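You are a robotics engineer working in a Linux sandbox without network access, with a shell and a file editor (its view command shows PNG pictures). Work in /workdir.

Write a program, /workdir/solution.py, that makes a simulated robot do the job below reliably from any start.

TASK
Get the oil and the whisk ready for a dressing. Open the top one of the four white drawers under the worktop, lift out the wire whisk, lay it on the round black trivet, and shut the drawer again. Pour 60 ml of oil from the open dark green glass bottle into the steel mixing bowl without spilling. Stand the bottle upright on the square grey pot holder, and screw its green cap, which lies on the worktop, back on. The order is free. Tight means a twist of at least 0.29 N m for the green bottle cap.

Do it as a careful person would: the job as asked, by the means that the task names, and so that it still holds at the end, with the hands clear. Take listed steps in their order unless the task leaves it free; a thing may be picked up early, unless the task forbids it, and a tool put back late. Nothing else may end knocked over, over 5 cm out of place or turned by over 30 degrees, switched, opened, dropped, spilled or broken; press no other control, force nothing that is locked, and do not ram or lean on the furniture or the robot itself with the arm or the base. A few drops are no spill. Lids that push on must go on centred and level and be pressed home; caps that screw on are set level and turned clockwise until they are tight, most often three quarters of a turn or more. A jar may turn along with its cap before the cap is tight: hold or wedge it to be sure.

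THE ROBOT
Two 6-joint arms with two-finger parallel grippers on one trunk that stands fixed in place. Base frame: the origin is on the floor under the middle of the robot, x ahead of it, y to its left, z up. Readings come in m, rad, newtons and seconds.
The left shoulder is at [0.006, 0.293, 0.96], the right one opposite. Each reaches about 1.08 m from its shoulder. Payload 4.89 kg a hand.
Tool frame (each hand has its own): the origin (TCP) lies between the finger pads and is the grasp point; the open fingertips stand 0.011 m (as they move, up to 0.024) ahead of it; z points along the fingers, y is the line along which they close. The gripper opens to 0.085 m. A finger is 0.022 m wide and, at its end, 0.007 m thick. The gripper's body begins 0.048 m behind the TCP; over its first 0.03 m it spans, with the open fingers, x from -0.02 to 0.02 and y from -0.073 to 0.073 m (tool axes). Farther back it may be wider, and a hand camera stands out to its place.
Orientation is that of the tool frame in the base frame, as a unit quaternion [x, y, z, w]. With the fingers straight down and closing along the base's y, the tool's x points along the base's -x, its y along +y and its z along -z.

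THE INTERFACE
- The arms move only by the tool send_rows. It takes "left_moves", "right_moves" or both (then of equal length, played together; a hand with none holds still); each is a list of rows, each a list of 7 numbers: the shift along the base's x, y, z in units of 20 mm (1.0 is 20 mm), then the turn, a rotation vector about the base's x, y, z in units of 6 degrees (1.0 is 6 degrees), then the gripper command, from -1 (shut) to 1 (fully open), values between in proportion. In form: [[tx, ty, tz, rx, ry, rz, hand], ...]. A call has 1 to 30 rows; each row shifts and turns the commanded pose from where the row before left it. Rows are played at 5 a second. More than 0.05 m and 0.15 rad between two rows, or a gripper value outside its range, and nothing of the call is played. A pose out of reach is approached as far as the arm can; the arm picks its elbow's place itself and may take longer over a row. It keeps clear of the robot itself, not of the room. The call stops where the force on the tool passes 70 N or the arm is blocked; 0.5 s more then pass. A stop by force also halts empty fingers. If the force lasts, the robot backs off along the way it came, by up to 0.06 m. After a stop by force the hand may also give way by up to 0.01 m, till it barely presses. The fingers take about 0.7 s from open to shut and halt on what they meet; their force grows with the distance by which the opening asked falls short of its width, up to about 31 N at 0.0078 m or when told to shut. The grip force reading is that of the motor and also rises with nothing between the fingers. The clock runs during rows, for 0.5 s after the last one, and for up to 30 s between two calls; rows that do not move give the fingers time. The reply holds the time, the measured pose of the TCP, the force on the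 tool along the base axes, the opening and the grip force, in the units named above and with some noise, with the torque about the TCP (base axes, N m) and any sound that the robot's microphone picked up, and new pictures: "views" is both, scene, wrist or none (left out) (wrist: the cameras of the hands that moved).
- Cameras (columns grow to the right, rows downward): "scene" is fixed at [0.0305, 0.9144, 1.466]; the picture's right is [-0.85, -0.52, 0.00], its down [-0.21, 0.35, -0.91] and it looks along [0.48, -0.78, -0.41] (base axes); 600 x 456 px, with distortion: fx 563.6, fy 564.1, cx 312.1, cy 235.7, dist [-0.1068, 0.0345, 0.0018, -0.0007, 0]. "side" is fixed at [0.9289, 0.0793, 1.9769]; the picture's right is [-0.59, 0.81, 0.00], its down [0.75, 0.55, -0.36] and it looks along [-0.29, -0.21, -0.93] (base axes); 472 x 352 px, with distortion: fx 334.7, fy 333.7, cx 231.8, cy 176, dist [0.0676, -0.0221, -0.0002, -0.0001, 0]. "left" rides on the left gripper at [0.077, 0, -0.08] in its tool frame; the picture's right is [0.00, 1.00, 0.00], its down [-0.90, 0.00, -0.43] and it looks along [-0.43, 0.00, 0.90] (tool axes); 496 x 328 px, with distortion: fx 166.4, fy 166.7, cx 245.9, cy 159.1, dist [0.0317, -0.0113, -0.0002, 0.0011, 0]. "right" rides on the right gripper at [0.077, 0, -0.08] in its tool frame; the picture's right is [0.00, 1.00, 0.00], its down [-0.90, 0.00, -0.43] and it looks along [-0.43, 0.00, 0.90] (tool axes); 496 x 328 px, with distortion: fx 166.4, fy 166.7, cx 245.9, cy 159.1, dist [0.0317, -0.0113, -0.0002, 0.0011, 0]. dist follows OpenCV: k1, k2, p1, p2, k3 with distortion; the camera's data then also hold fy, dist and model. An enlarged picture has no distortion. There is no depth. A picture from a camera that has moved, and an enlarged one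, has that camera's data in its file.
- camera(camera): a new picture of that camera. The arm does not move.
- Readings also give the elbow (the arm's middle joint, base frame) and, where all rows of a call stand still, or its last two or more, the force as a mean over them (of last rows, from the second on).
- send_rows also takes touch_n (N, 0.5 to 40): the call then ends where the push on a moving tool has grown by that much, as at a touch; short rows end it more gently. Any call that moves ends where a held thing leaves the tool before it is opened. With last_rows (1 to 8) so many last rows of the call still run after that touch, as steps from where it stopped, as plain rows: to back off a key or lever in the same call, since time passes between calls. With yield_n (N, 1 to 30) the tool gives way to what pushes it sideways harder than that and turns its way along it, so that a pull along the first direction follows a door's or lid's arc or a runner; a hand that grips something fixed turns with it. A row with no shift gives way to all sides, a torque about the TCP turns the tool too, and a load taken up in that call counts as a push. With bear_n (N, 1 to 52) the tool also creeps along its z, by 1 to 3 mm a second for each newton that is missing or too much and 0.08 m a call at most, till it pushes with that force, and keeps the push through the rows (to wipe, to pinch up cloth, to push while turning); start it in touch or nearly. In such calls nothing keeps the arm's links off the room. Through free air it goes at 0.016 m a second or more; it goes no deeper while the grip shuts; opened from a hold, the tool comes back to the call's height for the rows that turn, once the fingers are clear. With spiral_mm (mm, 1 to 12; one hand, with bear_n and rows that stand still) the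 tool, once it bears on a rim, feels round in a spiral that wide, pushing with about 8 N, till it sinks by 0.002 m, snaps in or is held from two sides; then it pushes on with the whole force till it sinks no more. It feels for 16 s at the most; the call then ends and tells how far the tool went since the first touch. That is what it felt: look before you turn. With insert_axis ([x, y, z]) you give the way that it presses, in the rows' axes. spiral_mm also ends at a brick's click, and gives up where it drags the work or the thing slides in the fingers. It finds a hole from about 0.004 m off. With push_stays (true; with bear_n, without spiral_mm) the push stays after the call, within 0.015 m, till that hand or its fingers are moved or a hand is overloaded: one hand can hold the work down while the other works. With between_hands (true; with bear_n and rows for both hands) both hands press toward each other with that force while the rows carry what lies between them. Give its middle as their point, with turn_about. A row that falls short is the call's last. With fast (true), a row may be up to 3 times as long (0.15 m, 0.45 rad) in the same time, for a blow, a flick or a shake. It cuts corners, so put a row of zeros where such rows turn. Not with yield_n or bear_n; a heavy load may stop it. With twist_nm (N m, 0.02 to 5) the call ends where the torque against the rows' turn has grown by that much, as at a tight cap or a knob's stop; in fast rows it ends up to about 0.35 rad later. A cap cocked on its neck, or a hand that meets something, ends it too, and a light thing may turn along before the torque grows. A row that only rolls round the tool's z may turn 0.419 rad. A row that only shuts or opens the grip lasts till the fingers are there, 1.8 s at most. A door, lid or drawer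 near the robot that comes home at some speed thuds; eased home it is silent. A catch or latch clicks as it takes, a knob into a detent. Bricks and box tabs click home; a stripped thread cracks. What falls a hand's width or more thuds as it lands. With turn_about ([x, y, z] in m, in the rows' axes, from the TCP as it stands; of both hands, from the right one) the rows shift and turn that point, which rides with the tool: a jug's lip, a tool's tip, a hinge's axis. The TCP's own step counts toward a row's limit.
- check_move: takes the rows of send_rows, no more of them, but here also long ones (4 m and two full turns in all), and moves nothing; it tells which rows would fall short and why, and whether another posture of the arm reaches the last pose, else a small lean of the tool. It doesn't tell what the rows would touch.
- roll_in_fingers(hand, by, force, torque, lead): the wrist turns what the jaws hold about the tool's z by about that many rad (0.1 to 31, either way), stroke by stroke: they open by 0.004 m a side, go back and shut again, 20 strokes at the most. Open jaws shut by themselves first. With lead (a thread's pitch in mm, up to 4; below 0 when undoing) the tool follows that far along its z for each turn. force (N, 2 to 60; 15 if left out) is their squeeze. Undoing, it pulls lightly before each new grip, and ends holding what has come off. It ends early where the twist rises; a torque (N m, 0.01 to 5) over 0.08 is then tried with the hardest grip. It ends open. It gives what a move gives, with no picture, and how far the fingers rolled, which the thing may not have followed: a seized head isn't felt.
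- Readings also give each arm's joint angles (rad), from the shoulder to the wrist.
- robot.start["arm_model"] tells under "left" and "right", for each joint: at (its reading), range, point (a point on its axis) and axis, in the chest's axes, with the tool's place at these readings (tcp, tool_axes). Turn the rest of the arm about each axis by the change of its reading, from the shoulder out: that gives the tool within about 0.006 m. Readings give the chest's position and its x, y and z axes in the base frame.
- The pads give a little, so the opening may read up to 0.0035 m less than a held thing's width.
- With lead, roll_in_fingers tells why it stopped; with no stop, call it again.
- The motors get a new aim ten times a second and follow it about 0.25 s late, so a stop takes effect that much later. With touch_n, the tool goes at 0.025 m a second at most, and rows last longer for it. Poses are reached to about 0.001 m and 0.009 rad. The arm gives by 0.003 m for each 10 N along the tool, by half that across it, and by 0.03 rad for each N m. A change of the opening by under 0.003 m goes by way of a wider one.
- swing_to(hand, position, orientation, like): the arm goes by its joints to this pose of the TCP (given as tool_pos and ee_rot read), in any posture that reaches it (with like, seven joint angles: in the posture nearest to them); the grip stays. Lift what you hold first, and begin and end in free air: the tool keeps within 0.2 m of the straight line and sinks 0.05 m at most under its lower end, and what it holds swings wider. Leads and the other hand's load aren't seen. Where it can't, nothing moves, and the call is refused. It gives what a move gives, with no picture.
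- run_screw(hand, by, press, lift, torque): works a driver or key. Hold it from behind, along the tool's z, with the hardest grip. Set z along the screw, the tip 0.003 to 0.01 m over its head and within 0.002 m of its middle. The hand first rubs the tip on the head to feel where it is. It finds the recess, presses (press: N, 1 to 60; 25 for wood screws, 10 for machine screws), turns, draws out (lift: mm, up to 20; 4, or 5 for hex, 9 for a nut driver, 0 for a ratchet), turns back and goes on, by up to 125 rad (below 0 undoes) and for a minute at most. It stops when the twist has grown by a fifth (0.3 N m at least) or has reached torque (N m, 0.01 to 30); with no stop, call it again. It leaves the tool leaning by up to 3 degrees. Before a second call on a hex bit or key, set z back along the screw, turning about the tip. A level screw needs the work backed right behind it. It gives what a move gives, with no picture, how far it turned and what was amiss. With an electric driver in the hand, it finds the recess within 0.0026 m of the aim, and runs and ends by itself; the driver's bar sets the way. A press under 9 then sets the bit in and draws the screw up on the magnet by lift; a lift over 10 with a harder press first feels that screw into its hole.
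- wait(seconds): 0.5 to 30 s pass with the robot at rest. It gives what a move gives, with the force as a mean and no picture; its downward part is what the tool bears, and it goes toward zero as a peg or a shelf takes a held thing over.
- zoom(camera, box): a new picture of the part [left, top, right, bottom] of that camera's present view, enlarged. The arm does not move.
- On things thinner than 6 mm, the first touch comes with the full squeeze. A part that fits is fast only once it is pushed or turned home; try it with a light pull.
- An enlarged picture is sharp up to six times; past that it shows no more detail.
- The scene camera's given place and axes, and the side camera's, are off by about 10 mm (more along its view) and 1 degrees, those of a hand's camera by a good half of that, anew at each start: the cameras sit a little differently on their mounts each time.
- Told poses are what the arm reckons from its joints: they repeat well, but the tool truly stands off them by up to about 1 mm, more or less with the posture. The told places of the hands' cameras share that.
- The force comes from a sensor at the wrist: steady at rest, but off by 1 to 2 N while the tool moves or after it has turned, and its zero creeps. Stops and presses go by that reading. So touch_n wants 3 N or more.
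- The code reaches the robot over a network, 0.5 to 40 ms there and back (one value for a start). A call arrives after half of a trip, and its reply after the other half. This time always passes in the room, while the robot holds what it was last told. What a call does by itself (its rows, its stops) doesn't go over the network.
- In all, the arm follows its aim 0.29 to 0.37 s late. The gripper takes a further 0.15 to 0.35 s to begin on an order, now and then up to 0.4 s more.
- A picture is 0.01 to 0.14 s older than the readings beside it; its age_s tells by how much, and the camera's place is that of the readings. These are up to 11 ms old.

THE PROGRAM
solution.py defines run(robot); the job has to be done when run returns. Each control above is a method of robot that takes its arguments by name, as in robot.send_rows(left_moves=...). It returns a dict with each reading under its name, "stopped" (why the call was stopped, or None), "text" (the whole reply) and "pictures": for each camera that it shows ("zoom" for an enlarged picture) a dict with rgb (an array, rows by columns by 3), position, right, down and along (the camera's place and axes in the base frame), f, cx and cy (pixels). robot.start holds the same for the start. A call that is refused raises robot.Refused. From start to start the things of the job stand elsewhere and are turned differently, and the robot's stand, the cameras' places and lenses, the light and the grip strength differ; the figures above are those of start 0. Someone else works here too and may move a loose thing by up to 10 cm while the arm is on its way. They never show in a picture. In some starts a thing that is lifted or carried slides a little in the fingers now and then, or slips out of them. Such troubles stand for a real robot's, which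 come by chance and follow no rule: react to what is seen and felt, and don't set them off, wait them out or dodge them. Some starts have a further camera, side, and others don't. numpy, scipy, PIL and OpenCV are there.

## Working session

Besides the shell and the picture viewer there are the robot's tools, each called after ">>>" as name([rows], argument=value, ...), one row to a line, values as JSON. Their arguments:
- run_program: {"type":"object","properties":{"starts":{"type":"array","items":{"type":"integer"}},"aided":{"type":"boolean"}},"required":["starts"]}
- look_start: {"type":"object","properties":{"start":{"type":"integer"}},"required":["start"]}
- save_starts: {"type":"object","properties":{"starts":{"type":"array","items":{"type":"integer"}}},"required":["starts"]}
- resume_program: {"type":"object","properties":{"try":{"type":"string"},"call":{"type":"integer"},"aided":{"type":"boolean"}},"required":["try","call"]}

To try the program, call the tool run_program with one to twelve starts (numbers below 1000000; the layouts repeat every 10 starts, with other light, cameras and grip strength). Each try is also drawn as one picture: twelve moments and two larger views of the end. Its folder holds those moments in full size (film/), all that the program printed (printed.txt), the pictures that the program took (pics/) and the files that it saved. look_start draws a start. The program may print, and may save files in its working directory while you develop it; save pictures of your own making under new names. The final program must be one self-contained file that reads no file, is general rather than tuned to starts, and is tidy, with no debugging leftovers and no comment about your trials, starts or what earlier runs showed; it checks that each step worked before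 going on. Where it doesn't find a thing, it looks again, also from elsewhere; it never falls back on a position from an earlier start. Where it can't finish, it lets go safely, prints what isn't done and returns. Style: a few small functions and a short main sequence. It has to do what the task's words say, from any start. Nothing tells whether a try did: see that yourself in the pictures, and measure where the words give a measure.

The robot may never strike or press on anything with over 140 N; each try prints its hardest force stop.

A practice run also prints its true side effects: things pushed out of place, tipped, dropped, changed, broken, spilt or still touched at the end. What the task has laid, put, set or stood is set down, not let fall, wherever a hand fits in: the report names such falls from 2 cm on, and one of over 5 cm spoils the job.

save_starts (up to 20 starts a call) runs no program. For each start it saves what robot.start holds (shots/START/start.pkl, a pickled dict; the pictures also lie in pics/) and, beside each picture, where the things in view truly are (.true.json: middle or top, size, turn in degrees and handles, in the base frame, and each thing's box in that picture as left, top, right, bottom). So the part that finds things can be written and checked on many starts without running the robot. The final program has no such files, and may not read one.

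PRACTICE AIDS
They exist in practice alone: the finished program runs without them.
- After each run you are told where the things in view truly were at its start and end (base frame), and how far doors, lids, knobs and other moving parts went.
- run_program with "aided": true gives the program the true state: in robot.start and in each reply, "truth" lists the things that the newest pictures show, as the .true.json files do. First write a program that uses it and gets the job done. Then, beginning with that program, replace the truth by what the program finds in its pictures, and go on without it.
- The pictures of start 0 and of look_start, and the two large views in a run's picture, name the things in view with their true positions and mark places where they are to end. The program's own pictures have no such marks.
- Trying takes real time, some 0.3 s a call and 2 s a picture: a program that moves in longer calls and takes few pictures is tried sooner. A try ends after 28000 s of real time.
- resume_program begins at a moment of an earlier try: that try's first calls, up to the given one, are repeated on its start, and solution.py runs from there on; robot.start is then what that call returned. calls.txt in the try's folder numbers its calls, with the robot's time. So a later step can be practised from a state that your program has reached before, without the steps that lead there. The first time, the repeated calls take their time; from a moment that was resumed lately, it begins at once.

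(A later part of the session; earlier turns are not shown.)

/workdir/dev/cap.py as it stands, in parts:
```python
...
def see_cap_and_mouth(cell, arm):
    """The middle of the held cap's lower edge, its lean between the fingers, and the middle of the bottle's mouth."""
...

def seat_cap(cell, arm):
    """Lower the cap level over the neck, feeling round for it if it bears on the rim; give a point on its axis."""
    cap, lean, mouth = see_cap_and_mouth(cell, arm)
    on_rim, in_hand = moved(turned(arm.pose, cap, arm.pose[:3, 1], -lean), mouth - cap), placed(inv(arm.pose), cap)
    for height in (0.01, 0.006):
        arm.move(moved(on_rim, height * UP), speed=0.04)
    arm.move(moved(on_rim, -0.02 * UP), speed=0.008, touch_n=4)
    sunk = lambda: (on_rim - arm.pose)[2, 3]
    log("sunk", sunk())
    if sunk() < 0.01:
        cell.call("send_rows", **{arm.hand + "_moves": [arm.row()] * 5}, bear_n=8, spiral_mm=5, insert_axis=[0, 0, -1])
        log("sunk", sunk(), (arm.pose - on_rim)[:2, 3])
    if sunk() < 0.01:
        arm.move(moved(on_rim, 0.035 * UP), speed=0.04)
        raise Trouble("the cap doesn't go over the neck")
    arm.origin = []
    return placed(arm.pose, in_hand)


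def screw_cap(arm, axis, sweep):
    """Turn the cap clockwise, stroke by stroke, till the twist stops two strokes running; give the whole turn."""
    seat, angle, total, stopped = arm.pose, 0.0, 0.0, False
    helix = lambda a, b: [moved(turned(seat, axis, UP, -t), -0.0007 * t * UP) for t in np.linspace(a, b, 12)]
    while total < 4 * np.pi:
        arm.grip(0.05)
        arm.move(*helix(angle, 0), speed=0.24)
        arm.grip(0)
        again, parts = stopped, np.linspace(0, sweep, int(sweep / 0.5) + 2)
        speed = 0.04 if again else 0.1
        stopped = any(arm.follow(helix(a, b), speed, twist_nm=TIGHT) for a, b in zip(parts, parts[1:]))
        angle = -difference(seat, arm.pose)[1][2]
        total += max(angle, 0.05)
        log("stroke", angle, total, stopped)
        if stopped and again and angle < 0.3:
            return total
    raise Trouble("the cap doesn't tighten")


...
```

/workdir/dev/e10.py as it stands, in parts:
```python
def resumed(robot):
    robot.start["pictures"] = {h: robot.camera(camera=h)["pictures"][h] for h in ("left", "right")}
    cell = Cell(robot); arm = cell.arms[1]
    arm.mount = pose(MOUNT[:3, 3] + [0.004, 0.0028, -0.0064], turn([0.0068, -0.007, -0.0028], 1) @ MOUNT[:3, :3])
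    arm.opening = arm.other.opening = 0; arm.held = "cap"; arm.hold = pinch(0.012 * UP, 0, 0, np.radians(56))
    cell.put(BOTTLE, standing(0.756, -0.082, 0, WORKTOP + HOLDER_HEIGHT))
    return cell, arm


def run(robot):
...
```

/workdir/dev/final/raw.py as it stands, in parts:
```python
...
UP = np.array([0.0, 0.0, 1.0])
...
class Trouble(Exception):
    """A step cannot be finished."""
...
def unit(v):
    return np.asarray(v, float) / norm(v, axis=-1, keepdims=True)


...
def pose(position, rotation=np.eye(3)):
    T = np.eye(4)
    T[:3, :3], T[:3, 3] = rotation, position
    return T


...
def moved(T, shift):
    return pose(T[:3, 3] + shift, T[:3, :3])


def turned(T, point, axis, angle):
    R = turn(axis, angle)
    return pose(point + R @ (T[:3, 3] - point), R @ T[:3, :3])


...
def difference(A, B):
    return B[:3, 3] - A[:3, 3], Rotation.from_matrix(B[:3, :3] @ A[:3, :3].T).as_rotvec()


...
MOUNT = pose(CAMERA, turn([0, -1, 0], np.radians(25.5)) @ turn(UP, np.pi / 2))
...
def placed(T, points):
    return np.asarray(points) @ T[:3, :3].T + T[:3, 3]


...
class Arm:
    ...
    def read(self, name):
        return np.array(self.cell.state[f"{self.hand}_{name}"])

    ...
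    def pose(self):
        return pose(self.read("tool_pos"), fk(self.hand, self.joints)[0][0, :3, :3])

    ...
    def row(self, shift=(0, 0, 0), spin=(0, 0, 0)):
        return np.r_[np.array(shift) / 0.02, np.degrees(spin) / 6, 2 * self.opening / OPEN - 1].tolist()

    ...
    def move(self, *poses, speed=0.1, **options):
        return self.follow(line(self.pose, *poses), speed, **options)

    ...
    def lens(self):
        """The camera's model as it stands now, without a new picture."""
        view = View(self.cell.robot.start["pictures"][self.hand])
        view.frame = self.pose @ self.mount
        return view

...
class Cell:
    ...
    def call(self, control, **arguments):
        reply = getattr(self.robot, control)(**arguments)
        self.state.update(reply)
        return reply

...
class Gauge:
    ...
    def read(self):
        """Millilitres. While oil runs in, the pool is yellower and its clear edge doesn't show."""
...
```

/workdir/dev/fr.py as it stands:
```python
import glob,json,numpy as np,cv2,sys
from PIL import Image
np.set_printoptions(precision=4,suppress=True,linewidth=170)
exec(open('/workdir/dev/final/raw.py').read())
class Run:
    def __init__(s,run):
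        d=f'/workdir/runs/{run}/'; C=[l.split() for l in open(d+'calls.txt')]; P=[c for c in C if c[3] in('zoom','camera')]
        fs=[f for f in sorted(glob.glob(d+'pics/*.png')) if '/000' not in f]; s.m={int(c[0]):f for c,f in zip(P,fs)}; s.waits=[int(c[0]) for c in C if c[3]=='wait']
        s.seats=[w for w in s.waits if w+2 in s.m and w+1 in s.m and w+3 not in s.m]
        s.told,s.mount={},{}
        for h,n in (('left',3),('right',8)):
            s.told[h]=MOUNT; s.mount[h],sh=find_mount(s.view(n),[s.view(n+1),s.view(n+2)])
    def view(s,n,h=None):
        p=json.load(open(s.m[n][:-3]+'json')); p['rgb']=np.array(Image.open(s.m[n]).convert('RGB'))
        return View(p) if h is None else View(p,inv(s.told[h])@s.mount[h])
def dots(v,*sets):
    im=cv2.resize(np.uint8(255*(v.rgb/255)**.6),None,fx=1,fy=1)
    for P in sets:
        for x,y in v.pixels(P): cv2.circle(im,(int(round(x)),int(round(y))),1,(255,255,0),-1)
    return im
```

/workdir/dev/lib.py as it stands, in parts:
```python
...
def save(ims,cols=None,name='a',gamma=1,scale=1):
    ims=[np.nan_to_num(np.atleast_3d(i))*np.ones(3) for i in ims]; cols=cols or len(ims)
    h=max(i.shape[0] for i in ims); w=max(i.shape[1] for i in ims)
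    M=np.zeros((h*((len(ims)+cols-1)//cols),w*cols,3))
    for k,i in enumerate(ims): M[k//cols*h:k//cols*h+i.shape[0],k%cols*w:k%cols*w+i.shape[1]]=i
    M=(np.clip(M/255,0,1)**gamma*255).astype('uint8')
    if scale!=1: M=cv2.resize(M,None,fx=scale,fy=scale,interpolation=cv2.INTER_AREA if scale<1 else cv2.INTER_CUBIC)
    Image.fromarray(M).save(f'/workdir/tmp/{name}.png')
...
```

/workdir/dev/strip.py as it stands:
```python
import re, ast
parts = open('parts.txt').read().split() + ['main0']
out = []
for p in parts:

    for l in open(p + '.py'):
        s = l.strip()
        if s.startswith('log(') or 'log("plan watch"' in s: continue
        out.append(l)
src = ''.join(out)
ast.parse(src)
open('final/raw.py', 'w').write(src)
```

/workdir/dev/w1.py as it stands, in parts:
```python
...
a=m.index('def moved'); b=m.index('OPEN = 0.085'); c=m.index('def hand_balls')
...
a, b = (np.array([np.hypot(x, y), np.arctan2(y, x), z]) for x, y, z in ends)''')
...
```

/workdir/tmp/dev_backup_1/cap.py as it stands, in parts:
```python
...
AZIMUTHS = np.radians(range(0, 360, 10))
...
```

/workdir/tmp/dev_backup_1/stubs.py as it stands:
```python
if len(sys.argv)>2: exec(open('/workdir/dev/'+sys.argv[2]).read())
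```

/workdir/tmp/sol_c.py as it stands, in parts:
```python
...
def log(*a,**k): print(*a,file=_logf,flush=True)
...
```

```bash
cd /workdir/dev; cat > /tmp/a.py <<'E'
from fr import *
r=Run('027_start168')
for h in r.mount:
    print(h, r.mount[h][:3,3]-MOUNT[:3,3], difference(MOUNT,r.mount[h])[1]); print(repr(r.mount[h].round(6).tolist()))
E
PYTHONPATH=. python3 /tmp/a.py; grep -n "^MOUNT\|^CAMERA" *.py | head
```

```text
lib.py:35:MOUNTS=pickle.load(open('/workdir/tmp/mounts.pkl','rb')) if os.path.exists('/workdir/tmp/mounts.pkl') else {}
motion.py:10:CAMERA = np.array([0.077, 0.0, -0.08])
view.py:5:MOUNT = pose(CAMERA, turn([0, -1, 0], np.radians(25.5)) @ turn(UP, np.pi / 2))
w1.py:45:CAMERA = np.array([0.077, 0.0, -0.08])Traceback (most recent call last):
  File "/tmp/a.py", line 1, in <module>
    from fr import *
  File "/workdir/dev/fr.py", line 1, in <module>
    import glob,json,numpy as np,cv2,sys
ModuleNotFoundError: No module named 'cv2'
```

```bash
cd /workdir/dev; echo $PYTHONPATH; cp /tmp/a.py a_tmp.py; python3 a_tmp.py
```

```text
left [ 0.0051  0.0058 -0.0042] [ 0.0102  0.0002 -0.0022]
[[0.002239, -0.902648, -0.430373, 0.082124], [0.999945, 0.006425, -0.008275, 0.005845], [0.010235, -0.430331, 0.902613, -0.084183], [0.0, 0.0, 0.0, 1.0]]
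right [ 0.004   0.0028 -0.0064] [ 0.0068 -0.007  -0.0028]
[[0.002743, -0.899557, -0.436796, 0.081032], [0.999973, 0.005423, -0.004889, 0.002785], [0.006767, -0.436771, 0.899547, -0.086405], [0.0, 0.0, 0.0, 1.0]]
```

```bash
cd /workdir/dev; rm a_tmp.py; sed -i 's/arm = cell.arms\[1\]/arm = cell.arms[0]/; s/\[0.004, 0.0028, -0.0064\], turn(\[0.0068, -0.007, -0.0028\], 1)/[0.005124, 0.005845, -0.004183], turn([0.0102, 0.0002, -0.0022], 1)/' e10.py; ./mk e10; tail -25 ../solution.py
```

```text
MOCK=False


def resumed(robot):
    robot.start["pictures"] = {h: robot.camera(camera=h)["pictures"][h] for h in ("left", "right")}
    cell = Cell(robot); arm = cell.arms[0]
    arm.mount = pose(MOUNT[:3, 3] + [0.005124, 0.005845, -0.004183], turn([0.0102, 0.0002, -0.0022], 1) @ MOUNT[:3, :3])
    arm.opening = arm.other.opening = 0; arm.held = "cap"; arm.hold = pinch(0.012 * UP, 0, 0, np.radians(56))
    cell.put(BOTTLE, standing(0.756, -0.082, 0, WORKTOP + HOLDER_HEIGHT))
    return cell, arm


def run(robot):
    cell, arm = resumed(robot)
    cap, lean, mouth = see_cap_and_mouth(cell, arm)
    on_rim = moved(arm.pose, mouth - cap); a = unit(arm.pose[:3, 2] * [1, 1, 0]); b = np.cross(UP, a)
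    print("cap in tool", placed(inv(arm.pose), cap), "aim", mouth - cap, lean)
    for v in (-2, -1, 0, 1, 2):
        row = []
        for u in range(-5, 4):
            T = moved(on_rim, (u * a + v * b) / 1000)
            arm.move(moved(arm.pose, (0.004 + (on_rim - arm.pose)[2, 3]) * UP), moved(T, 0.004 * UP), speed=0.03)
            felt = arm.move(moved(T, -0.006 * UP), speed=0.008, touch_n=4)
            row.append("%s%4.1f/%2.0fN" % (" " if felt else "*", 1000 * (on_rim - arm.pose)[2, 3], arm.read("force")[2]))
        print(v, *row)
```

>>> resume_program(try="027_start168", call=246)

```text
start 168: the program ran to its end; ended at 458 s after 95 calls; force stops 0; side effects: olive oil is still touched; olive oil/cap is still touched; picture: runs/030_start168/film.png
truly, at the start (base frame, m): top worktop drawer middle [0.758, -0.258, 0.746], slid to 0.0 (shut 0.0, open 0.475); trivet middle [0.579, -0.231, 0.879], turned 162.0 degrees; olive oil bottle middle [0.957, 0.04, 1.016], turned 70.0 degrees; steel mixing bowl middle [0.969, -0.24, 0.922], turned 122.0 degrees; pot holder middle [0.756, -0.092, 0.876], turned -135.0 degrees
truly, at the end (base frame, m): top worktop drawer middle [0.758, -0.258, 0.746], slid to -0.0 (shut 0.0, open 0.475); whisk middle [0.592, -0.23, 0.913], turned 1.0 degrees; trivet middle [0.579, -0.231, 0.879], turned 162.0 degrees; olive oil bottle middle [0.755, -0.082, 1.026], turned 82.0 degrees; steel mixing bowl middle [0.969, -0.24, 0.922], turned 122.0 degrees; pot holder middle [0.756, -0.093, 0.876], turned -135.0 degrees; green bottle cap middle [0.754, -0.077, 1.183], turned -79.0 degrees; tomato slice middle [0.798, -0.402, 0.877], turned -36.0 degrees; tomato slice middle [0.832, -0.403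, 0.887], turned 144.0 degrees; tomato slice middle [0.847, -0.406, 0.882], turned 17.0 degrees; tomato slice middle [0.786, -0.421, 0.882], turned 111.0 degrees; clear plastic bowl middle [0.82, -0.431, 0.906], turned -135.0 degrees; tomato slice middle [0.79, -0.436, 0.887], turned 35.0 degrees; tomato slice middle [0.856, -0.426, 0.877], turned 127.0 degrees; tomato slice middle [0.839, -0.455, 0.887], turned -10.0 degrees; tomato slice middle [0.807, -0.464, 0.877], turned 158.0 degrees
truly, parts that move: top worktop drawer slides from 0 (shut) to 475 (open) mm: 0 at the start, 0 to 0 on the way, -0 at the end
cap in tool [ 0.0062 -0.0001  0.0301] aim [-0.0029  0.0016 -0.034 ] 0.0
-2   2.3/ 1N   2.3/ 1N   1.9/ 1N   2.1/ 2N   2.0/ 1N   2.1/ 1N   2.5/ 2N   2.4/ 1N   2.4/ 2N
-1   2.0/ 1N   2.1/ 1N   1.9/ 1N   2.4/ 2N   2.3/ 2N   2.1/ 0N   2.4/ 1N   2.5/ 1N   2.4/ 1N
0   2.0/ 0N   2.1/ 1N   2.0/ 1N   2.1/ 1N   2.4/ 2N   2.1/ 1N   2.4/ 2N   2.2/ 1N * 5.9/ 0N
1   2.1/ 1N   1.9/ 1N   2.2/ 1N   2.3/ 2N   2.3/ 1N   2.1/ 1N   2.2/ 1N   2.2/ 2N * 5.9/ 0N
2   2.1/ 2N   2.1/ 1N   2.1/ 1N   2.1/ 2N   2.4/ 1N   1.9/ 1N   2.2/ 1N   2.1/ 2N   2.2/ 1N
```

```bash
cd /workdir/runs; for d in 02[0-4]_*; do if grep -q "^sunk" $d/log.txt 2>/dev/null; then echo "== $d"; grep -h "^plan pitch\|^sunk\|^capfit\|^expected" $d/log.txt | tr '\n' ' ' | sed 's/\([0-9]\.[0-9]\{4\}\)[0-9]*/\1/g'; echo; fi; done; cd ../dev; grep -n "def pinch" -A8 *.py | grep -v "^w[12]\|^lib" | head -20; grep -n "def tool_pose" -A8 motion.py kin.py
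```

```text
== 023_start120
plan pitch 50 off 12 expected [ 0.8159 -0.134   1.2087] [ 0.8123 -0.1335  1.1735] capfit 0.6424 [ 0.8162 -0.1327  1.2097] mouth 0.6036 [ 0.8138 -0.1341  1.1735] 0 sunk 0.0018 sunk 0.0169 [-0.0005  0.0038] 
== 023_start121
plan pitch 80 off 2 expected [0.7648 0.1391 1.2092] [0.7619 0.1429 1.1735] capfit 0.7094 [0.7644 0.1389 1.2098] mouth 0.8488 [0.7602 0.1444 1.1735] 0 sunk 0.0166 
== 023_start122
plan pitch 70 off 1 expected [ 0.7876 -0.1301  1.2087] [ 0.7834 -0.1267  1.1735] capfit 0.6709 [ 0.7879 -0.131   1.2109] mouth 0.6751 [ 0.7885 -0.1205  1.1735] -4 sunk 0.0152 
== 023_start123
plan pitch 80 off 3 expected [0.741  0.1069 1.2086] [0.7409 0.1066 1.1735] capfit 0.6995 [0.739  0.1051 1.2121] mouth 0.9095 [0.7389 0.1019 1.1735] 0 sunk 0.0156 
== 023_start124
plan pitch 90 off 4 expected [0.717  0.2543 1.2084] [0.7183 0.252  1.1735] capfit 0.7524 [0.7162 0.2542 1.2089] mouth 0.7563 [0.7148 0.2551 1.1735] 0 sunk 0.0164 
== 023_start125
plan pitch 80 off 5 expected [0.7479 0.1393 1.208 ] [0.7445 0.139  1.1735] capfit 0.6950 [0.7484 0.1393 1.208 ] mouth 0.7364 [0.7495 0.1392 1.1735] 0 sunk 0.0015 sunk 0.0169 [0.0009 0.0003] 
== 023_start126
plan pitch 62 off 4 expected [0.8006 0.0979 1.2087] [0.8003 0.0986 1.1735] capfit 0.7318 [0.8019 0.0994 1.2085] mouth 0.5719 [0.8024 0.0974 1.1735] 0 sunk 0.0017 sunk 0.0168 [0.0013 0.0021] 
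== 023_start127
plan pitch 70 off 3 expected [0.8357 0.1812 1.2081] [0.8359 0.1831 1.1735] capfit 0.7069 [0.8347 0.1806 1.2098] mouth 0.7519 [0.8314 0.183  1.1735] 0 sunk 0.0156 
== 023_start128
plan pitch 56 off 2 expected [ 0.7468 -0.0793  1.2092] [ 0.7453 -0.0807  1.1735] capfit 0.6752 [ 0.7451 -0.0797  1.2106] mouth 0.6477 [ 0.7478 -0.0795  1.1735] 0 sunk 0.0155 
== 023_start129
plan pitch 90 off 4 expected [0.6307 0.3956 1.2079] [0.6331 0.3945 1.1735] capfit 0.7253 [0.6304 0.3951 1.2078] mouth 0.6614 [0.6316 0.3975 1.1735] 0 sunk 0.0165 
drawer.py:78:def pinch(point, floor, azimuth, pitch, lean=0.0):
drawer.py-79-    """A pose in which the fingertips shut on a point and stay just clear of the floor under it."""
drawer.py-80-    G = turned(tool_pose(point, azimuth, pitch), point, heading(azimuth), lean)
drawer.py-81-    lowest = placed(G, list(product((-0.009, 0.009), (-0.026, 0.026), [0.023])))[:, 2].min()
drawer.py-82-    return backed(G, (floor + 0.003 - lowest) / -G[2, 2])
drawer.py-83-
drawer.py-84-
drawer.py-85-def carried(grip, balls):
drawer.py-86-    """Balls of a thing's frame in that of the tool, whose pose in the thing's frame is the grip."""
--
kin.py:60:def tool_pose(position, azimuth, pitch):
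kin.py-61-    """The fingers point along the azimuth, pitched below the level, and close level; the camera is underneath."""
kin.py-62-    z = heading(azimuth) * np.cos(pitch) - UP * np.sin(pitch)
kin.py-63-    y = heading(azimuth + np.pi / 2)
kin.py-64-    return pose(position, np.column_stack([np.cross(y, z), y, z]))
kin.py-65-
kin.py-66-
kin.py-67-def moved(T, shift):
kin.py-68-    return pose(T[:3, 3] + shift, T[:3, :3])
```

```bash
cd /workdir/runs/030_start168; ls pics; python3 -c "
from PIL import Image;import glob
fs=sorted(glob.glob('pics/*.png'))[-4:]
ims=[Image.open(f).convert('RGB').resize((496,328)) for f in fs]
o=Image.new('RGB',(992,656))
for k,i in enumerate(ims): o.paste(i,(496*(k%2),328*(k//2)))
o.save('/workdir/tmp/a.png')"
```

```text
280_left.json
280_left.png
281_right.json
281_right.png
283_zoom.json
283_zoom.png
284_zoom.json
284_zoom.png
```

View /workdir/tmp/a.png

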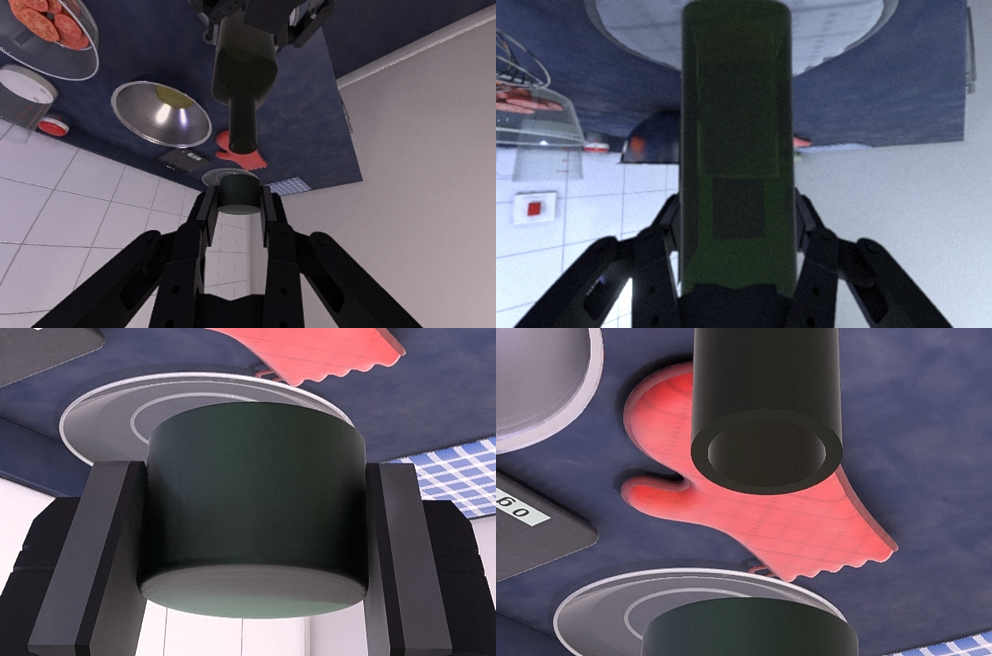

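```bash
cd /workdir/dev; python3 - <<'E'
s=open('cap.py').read()
a=s.index('def seat_cap'); b=s.index('def screw_cap')
new='''def lower_cap(arm, on_rim, feel=False):
    """Lower the cap till it touches, and feel round for the neck if asked to; tell whether it went over the neck."""
    over = lambda: (on_rim - arm.pose)[2, 3] > 0.01
    for height in (0.01, 0.006):
        arm.move(moved(on_rim, height * UP), speed=0.04)
    arm.move(moved(on_rim, -0.02 * UP), speed=0.008, touch_n=4)
    log("sunk", (on_rim - arm.pose)[2, 3])
    if feel and not over():
        rows = {arm.hand + "_moves": [arm.row()] * 5}
        arm.cell.call("send_rows", **rows, bear_n=8, spiral_mm=5, insert_axis=[0, 0, -1])
        log("sunk after spiral", (arm.pose - on_rim)[:3, 3])
    return over()


def seat_cap(cell, arm):
    """Set the cap level over the neck; give a point on its axis.

    If it bears on the rim, the height at which it does tells how far off the aim was along the line of sight.
    """
    cap, lean, mouth = see_cap_and_mouth(cell, arm)
    sight, in_hand = (cap + mouth) / 2 - arm.lens().eye, placed(inv(arm.pose), cap)
    on_rim = moved(turned(arm.pose, cap, arm.pose[:3, 1], -lean), mouth - cap)
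    if not lower_cap(arm, on_rim):
        rise = np.clip((arm.pose - on_rim)[2, 3] + 0.0004, -0.0025, 0.0025)
        aims = [moved(on_rim, rise * sight / sight[2] + by * unit(sight * [1, 1, 0])) for by in (0, 0.004, -0.004)]
        log("correction", rise * sight / sight[2])
        if not any(lower_cap(arm, aim, feel=True) for aim in aims):
            arm.move(moved(on_rim, 0.035 * UP), speed=0.04)
            raise Trouble("the cap doesn't go over the neck")
    arm.origin = []
    return placed(arm.pose, in_hand)


'''
open('cap.py','w').write(s[:a]+new+s[b:])
e=open('e10.py').read()
open('e11.py','w').write(e[:e.index('def run')]+'''def run(robot):
    cell, arm = resumed(robot)
    axis = seat_cap(cell, arm)
    print("seated", axis)
    print("turned", screw_cap(arm, axis, AZIMUTHS[4]))
''')
E
./mk e11
```

```text
(no output)
```

>>> resume_program(try="027_start168", call=246)

```text
start 168: the program ran to its end; ended at 388 s after 51 calls; force stops 0; side effects: olive oil is still touched; olive oil/cap is still touched; picture: runs/031_start168/film.png
truly, at the start (base frame, m): top worktop drawer middle [0.758, -0.258, 0.746], slid to 0.0 (shut 0.0, open 0.475); trivet middle [0.579, -0.231, 0.879], turned 162.0 degrees; olive oil bottle middle [0.957, 0.04, 1.016], turned 70.0 degrees; steel mixing bowl middle [0.969, -0.24, 0.922], turned 122.0 degrees; pot holder middle [0.756, -0.092, 0.876], turned -135.0 degrees
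truly, at the end (base frame, m): top worktop drawer middle [0.758, -0.258, 0.746], slid to -0.0 (shut 0.0, open 0.475); whisk middle [0.592, -0.23, 0.913], turned 1.0 degrees; trivet middle [0.579, -0.231, 0.879], turned 162.0 degrees; olive oil bottle middle [0.756, -0.081, 1.026], turned 79.0 degrees; steel mixing bowl middle [0.969, -0.24, 0.922], turned 122.0 degrees; pot holder middle [0.756, -0.093, 0.876], turned -135.0 degrees; green bottle cap middle [0.758, -0.079, 1.165], turned 8.0 degrees; tomato slice middle [0.798, -0.402, 0.877], turned -36.0 degrees; tomato slice middle [0.832, -0.403, 0.887], turned 144.0 degrees; tomato slice middle [0.847, -0.406, 0.882], turned 17.0 degrees; tomato slice middle [0.786, -0.421, 0.882], turned 111.0 degrees; clear plastic bowl middle [0.82, -0.431, 0.906], turned -135.0 degrees; tomato slice middle [0.79, -0.436, 0.887], turned 35.0 degrees; tomato slice middle [0.856, -0.426, 0.877], turned 127.0 degrees; tomato slice middle [0.839, -0.455, 0.887], turned -10.0 degrees; tomato slice middle [0.807, -0.464, 0.877], turned 158.0 degrees
truly, parts that move: top worktop drawer slides from 0 (shut) to 475 (open) mm: 0 at the start, 0 to 0 on the way, -0 at the end
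seated [ 0.7563 -0.0792  1.1558]
turned 4.81609197598312
```

```bash
cd /workdir/dev; head -22 ../runs/031_start168/log.txt | cut -c1-200; cat stubs.py stubs_cap.py mocks; ./mk; time ./mocks 0 9 2>&1 | tail -30
```

```text
#1 297.8 wait l 0 [0.743, -0.0836, 1.236] [2.5, -2.0, -2.3] [0.28, 0.05, 0.29] 0.0333 
expected [ 0.753  -0.0817  1.2089] [ 0.756  -0.082   1.1735]
#2 zoom left [191 160 285 222]
#3 zoom left [192 123 285 185]
capfit 0.70615613 [ 0.7545 -0.0816  1.2075] mouth 0.5757789 [ 0.7517 -0.08    1.1735] 0
#4 301.6 send l 5 [0.7405, -0.0819, 1.2119] [2.5, -2.0, -1.7] [0.28, 0.11, 0.28] 0.0333 
#5 302.6 send l 2 [0.7398, -0.0822, 1.2078] [2.8, -1.7, -1.8] [0.23, 0.15, 0.26] 0.0333 
#6 305.1 send l 18 [0.7399, -0.082, 1.1997] [-0.2, -0.6, 0.5] [0.05, -0.12, 0.01] 0.0333 stopped in row 9 (left hand): the force on the tool changed by as much as was asked; the commanded pose now lie
sunk 0.002267860851061787
correction [ 0.0033  0.0005 -0.0019]
#7 306.3 send l 3 [0.7434, -0.0819, 1.21] [0.0, 0.1, -1.1] [0.0, -0.1, 0.0] 0.0333 
#8 307.4 send l 2 [0.7435, -0.0821, 1.2067] [-0.3, 0.1, -0.4] [-0.02, -0.1, 0.01] 0.0333 
#9 309.5 send l 18 [0.7435, -0.082, 1.1994] [0.4, -0.2, 1.3] [0.03, 0.07, 0.01] 0.0333 stopped in row 8 (left hand): the force on the tool changed by as much as was asked; the commanded pose now lies 
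sunk 0.0006999999999999229
#10 316.5 send l 5 [0.7449, -0.0805, 1.1843] [0.5, -0.8, 1.5] [0.05, 0.09, -0.06] 0.0333 stopped in row 5 (left hand): it sank and bears again, or is held from two sides; the commanded pose is now the
sunk after spiral [ 0.0014  0.0011 -0.0158]
#11 317.7 send l 1 [0.7449, -0.0805, 1.1843] [0.3, -0.2, 0.8] [0.01, 0.09, 0.02] 0.05 
#12 318.8 send l 2 [0.7449, -0.0805, 1.1843] [0.2, -0.3, 0.7] [0.02, 0.07, 0.03] 0.05 
#13 320.9 send l 1 [0.7449, -0.0807, 1.1844] [0.4, -1.0, 1.2] [0.01, 0.07, 0.01] 0.0333 
#14 322.9 send l 7 [0.7457, -0.0771, 1.1844] [-0.8, -0.1, 0.7] [-0.27, -0.11, -0.1] 0.0333 
#15 325.0 send l 7 [0.7472, -0.0738, 1.1838] [-1.6, 0.3, 0.5] [-0.51, -0.14, -0.05] 0.0333 
stroke 0.6957594401584555 0.6957594401584555 False
fol=S['Arm'].follow
def follow(self,path,speed,**o):
    if self.held=='cap' and speed==0.12:
        st=np.array(S['paced'](path,speed)); P=(np.linalg.inv(F)@st)[:,:3,3]; q=S['ik'](self.hand,st); cl=self.clearances(q)
        tilt=np.degrees(np.arccos(np.clip((st@np.linalg.inv(self.hold))[:,2,2],-1,1))).max()
        print('rows',len(st),'x',P[:,0].min().round(2),P[:,0].max().round(2),'clear',cl.min().round(3),'tilt',round(tilt),'dq',np.abs(np.diff(q,axis=0)).max().round(2),'cpu',round(time.time()-S['t0'],1))
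    return fol(self,path,speed,**o)
S['Arm'].follow=follow
ho=S['Arm'].hoist
def hoist(s,g): S['t0']=time.time(); return ho(s,g)
S['Arm'].hoist=hoist
fol=S['Arm'].follow
def follow(self,path,speed,**o):
    if self.held=='cap' and speed==0.12:
        st=np.array(S['paced'](path,speed)); P=(np.linalg.inv(F)@st)[:,:3,3]; q=S['ik'](self.hand,st); cl=self.clearances(q)
        tilt=np.degrees(np.arccos(np.clip((st@np.linalg.inv(self.hold))[:,2,2],-1,1))).max()
        print('rows',len(st),'x',P[:,0].min().round(2),P[:,0].max().round(2),'clear',cl.min().round(3),'tilt',round(tilt),'dq',np.abs(np.diff(q,axis=0)).max().round(2),'cpu',round(time.time()-S['t0'],1))
    return fol(self,path,speed,**o)
S['Arm'].follow=follow
ho=S['Arm'].hoist
def hoist(s,g): S['t0']=time.time(); return ho(s,g)
S['Arm'].hoist=hoist
#!/bin/bash
cd /workdir/dev; export OMP_NUM_THREADS=1; seq $1 $2 | xargs -P2 -I{} sh -c 'python3 mock2.py {} 2>&1 | grep -v "^ *[~^]*$" | uniq | tail -8 | cut -c1-200 | tr "\n" "|" | sed "s/$/\n/"'
rows 21 x 0.07 0.15 clear 0.029 tilt 0 dq 0.11 cpu 0.1|Done. The bowl shows about 60 ml of oil.|1 sim 256 cpu 11|
rows 22 x 0.07 0.11 clear 0.018 tilt 0 dq 0.1 cpu 0.7|Done. The bowl shows about 60 ml of oil.|0 sim 248 cpu 12|
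rows 20 x 0.08 0.15 clear 0.029 tilt 0 dq 0.1 cpu 0.1|Done. The bowl shows about 60 ml of oil.|3 sim 258 cpu 12|
rows 32 x 0.08 0.13 clear 0.029 tilt 0 dq 0.1 cpu 0.3|Done. The bowl shows about 60 ml of oil.|2 sim 292 cpu 20|
rows 18 x 0.08 0.16 clear 0.029 tilt 0 dq 0.1 cpu 0.1|Done. The bowl shows about 60 ml of oil.|4 sim 259 cpu 12|
rows 20 x 0.08 0.15 clear 0.029 tilt 0 dq 0.1 cpu 0.0|Done. The bowl shows about 60 ml of oil.|5 sim 254 cpu 12|
rows 23 x 0.07 0.16 clear 0.029 tilt 0 dq 0.12 cpu 0.4|Done. The bowl shows about 60 ml of oil.|6 sim 263 cpu 15|
rows 21 x 0.07 0.15 clear 0.029 tilt 0 dq 0.08 cpu 0.0|Done. The bowl shows about 60 ml of oil.|7 sim 252 cpu 12|
rows 21 x 0.04 0.13 clear 0.021 tilt 0 dq 0.12 cpu 1.3|Done. The bowl shows about 60 ml of oil.|8 sim 244 cpu 13|
rows 19 x 0.08 0.14 clear 0.029 tilt 0 dq 0.07 cpu 0.1|Done. The bowl shows about 60 ml of oil.|9 sim 259 cpu 13|
real	1m10.537s
user	2m13.233s
sys	0m0.631s
```

```bash
cd /workdir/dev; python3 strip.py; awk 'length>120' final/raw.py; cp final/raw.py ../solution.py; mkdir -p old/v032; cp *.py old/v032/; cp final/raw.py old/v032/solution.py; diff old/v027/solution.py ../solution.py; python3 -m pyflakes ../solution.py 2>&1 | head; grep -n "log(\|truth" ../solution.py; df -h /workdir | tail -1
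```

```text
1575,1578c1575,1577
< def seat_cap(cell, arm):
<     """Lower the cap level over the neck, feeling round for it if it bears on the rim; give a point on its axis."""
<     cap, lean, mouth = see_cap_and_mouth(cell, arm)
<     on_rim, in_hand = moved(turned(arm.pose, cap, arm.pose[:3, 1], -lean), mouth - cap), placed(inv(arm.pose), cap)
---
> def lower_cap(arm, on_rim, feel=False):
>     """Lower the cap till it touches, and feel round for the neck if asked to; tell whether it went over the neck."""
>     over = lambda: (on_rim - arm.pose)[2, 3] > 0.01
1582,1587c1581,1600
<     sunk = lambda: (on_rim - arm.pose)[2, 3]
<     if sunk() < 0.01:
<         cell.call("send_rows", **{arm.hand + "_moves": [arm.row()] * 5}, bear_n=8, spiral_mm=5, insert_axis=[0, 0, -1])
<     if sunk() < 0.01:
<         arm.move(moved(on_rim, 0.035 * UP), speed=0.04)
<         raise Trouble("the cap doesn't go over the neck")
---
>     if feel and not over():
>         rows = {arm.hand + "_moves": [arm.row()] * 5}
>         arm.cell.call("send_rows", **rows, bear_n=8, spiral_mm=5, insert_axis=[0, 0, -1])
>     return over()
> 
> 
> def seat_cap(cell, arm):
>     """Set the cap level over the neck; give a point on its axis.
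> 
>     If it bears on the rim, the height at which it does tells how far off the aim was along the line of sight.
>     """
>     cap, lean, mouth = see_cap_and_mouth(cell, arm)
>     sight, in_hand = (cap + mouth) / 2 - arm.lens().eye, placed(inv(arm.pose), cap)
>     on_rim = moved(turned(arm.pose, cap, arm.pose[:3, 1], -lean), mouth - cap)
>     if not lower_cap(arm, on_rim):
>         rise = np.clip((arm.pose - on_rim)[2, 3] + 0.0004, -0.0025, 0.0025)
>         aims = [moved(on_rim, rise * sight / sight[2] + by * unit(sight * [1, 1, 0])) for by in (0, 0.004, -0.004)]
>         if not any(lower_cap(arm, aim, feel=True) for aim in aims):
>             arm.move(moved(on_rim, 0.035 * UP), speed=0.04)
>             raise Trouble("the cap doesn't go over the neck")
python3.13: No module named pyflakes
255:        return np.log(self.rgb.mean(2) + 10)
491:    logs = np.log(blur(view.rgb, 0.7) + 8) @ np.array([[1, 1, 1], [3, -3, 0], [0, -3, 3]]).T / 3
1264:        rough = [search([view], [-np.log(view.rgb[..., 2] + 10)], shape, guess, doubt) for guess in guesses]
1385:        self.empty = np.log(view.sample(self.wall) + 8)
1392:        change = np.nan_to_num(np.log(self.look().sample(self.wall) + 8) - self.empty)
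1495:                cost = 100 / pitch - 0.5 * np.log(count)
/dev/vda        252G   14G   68G  17% /
```

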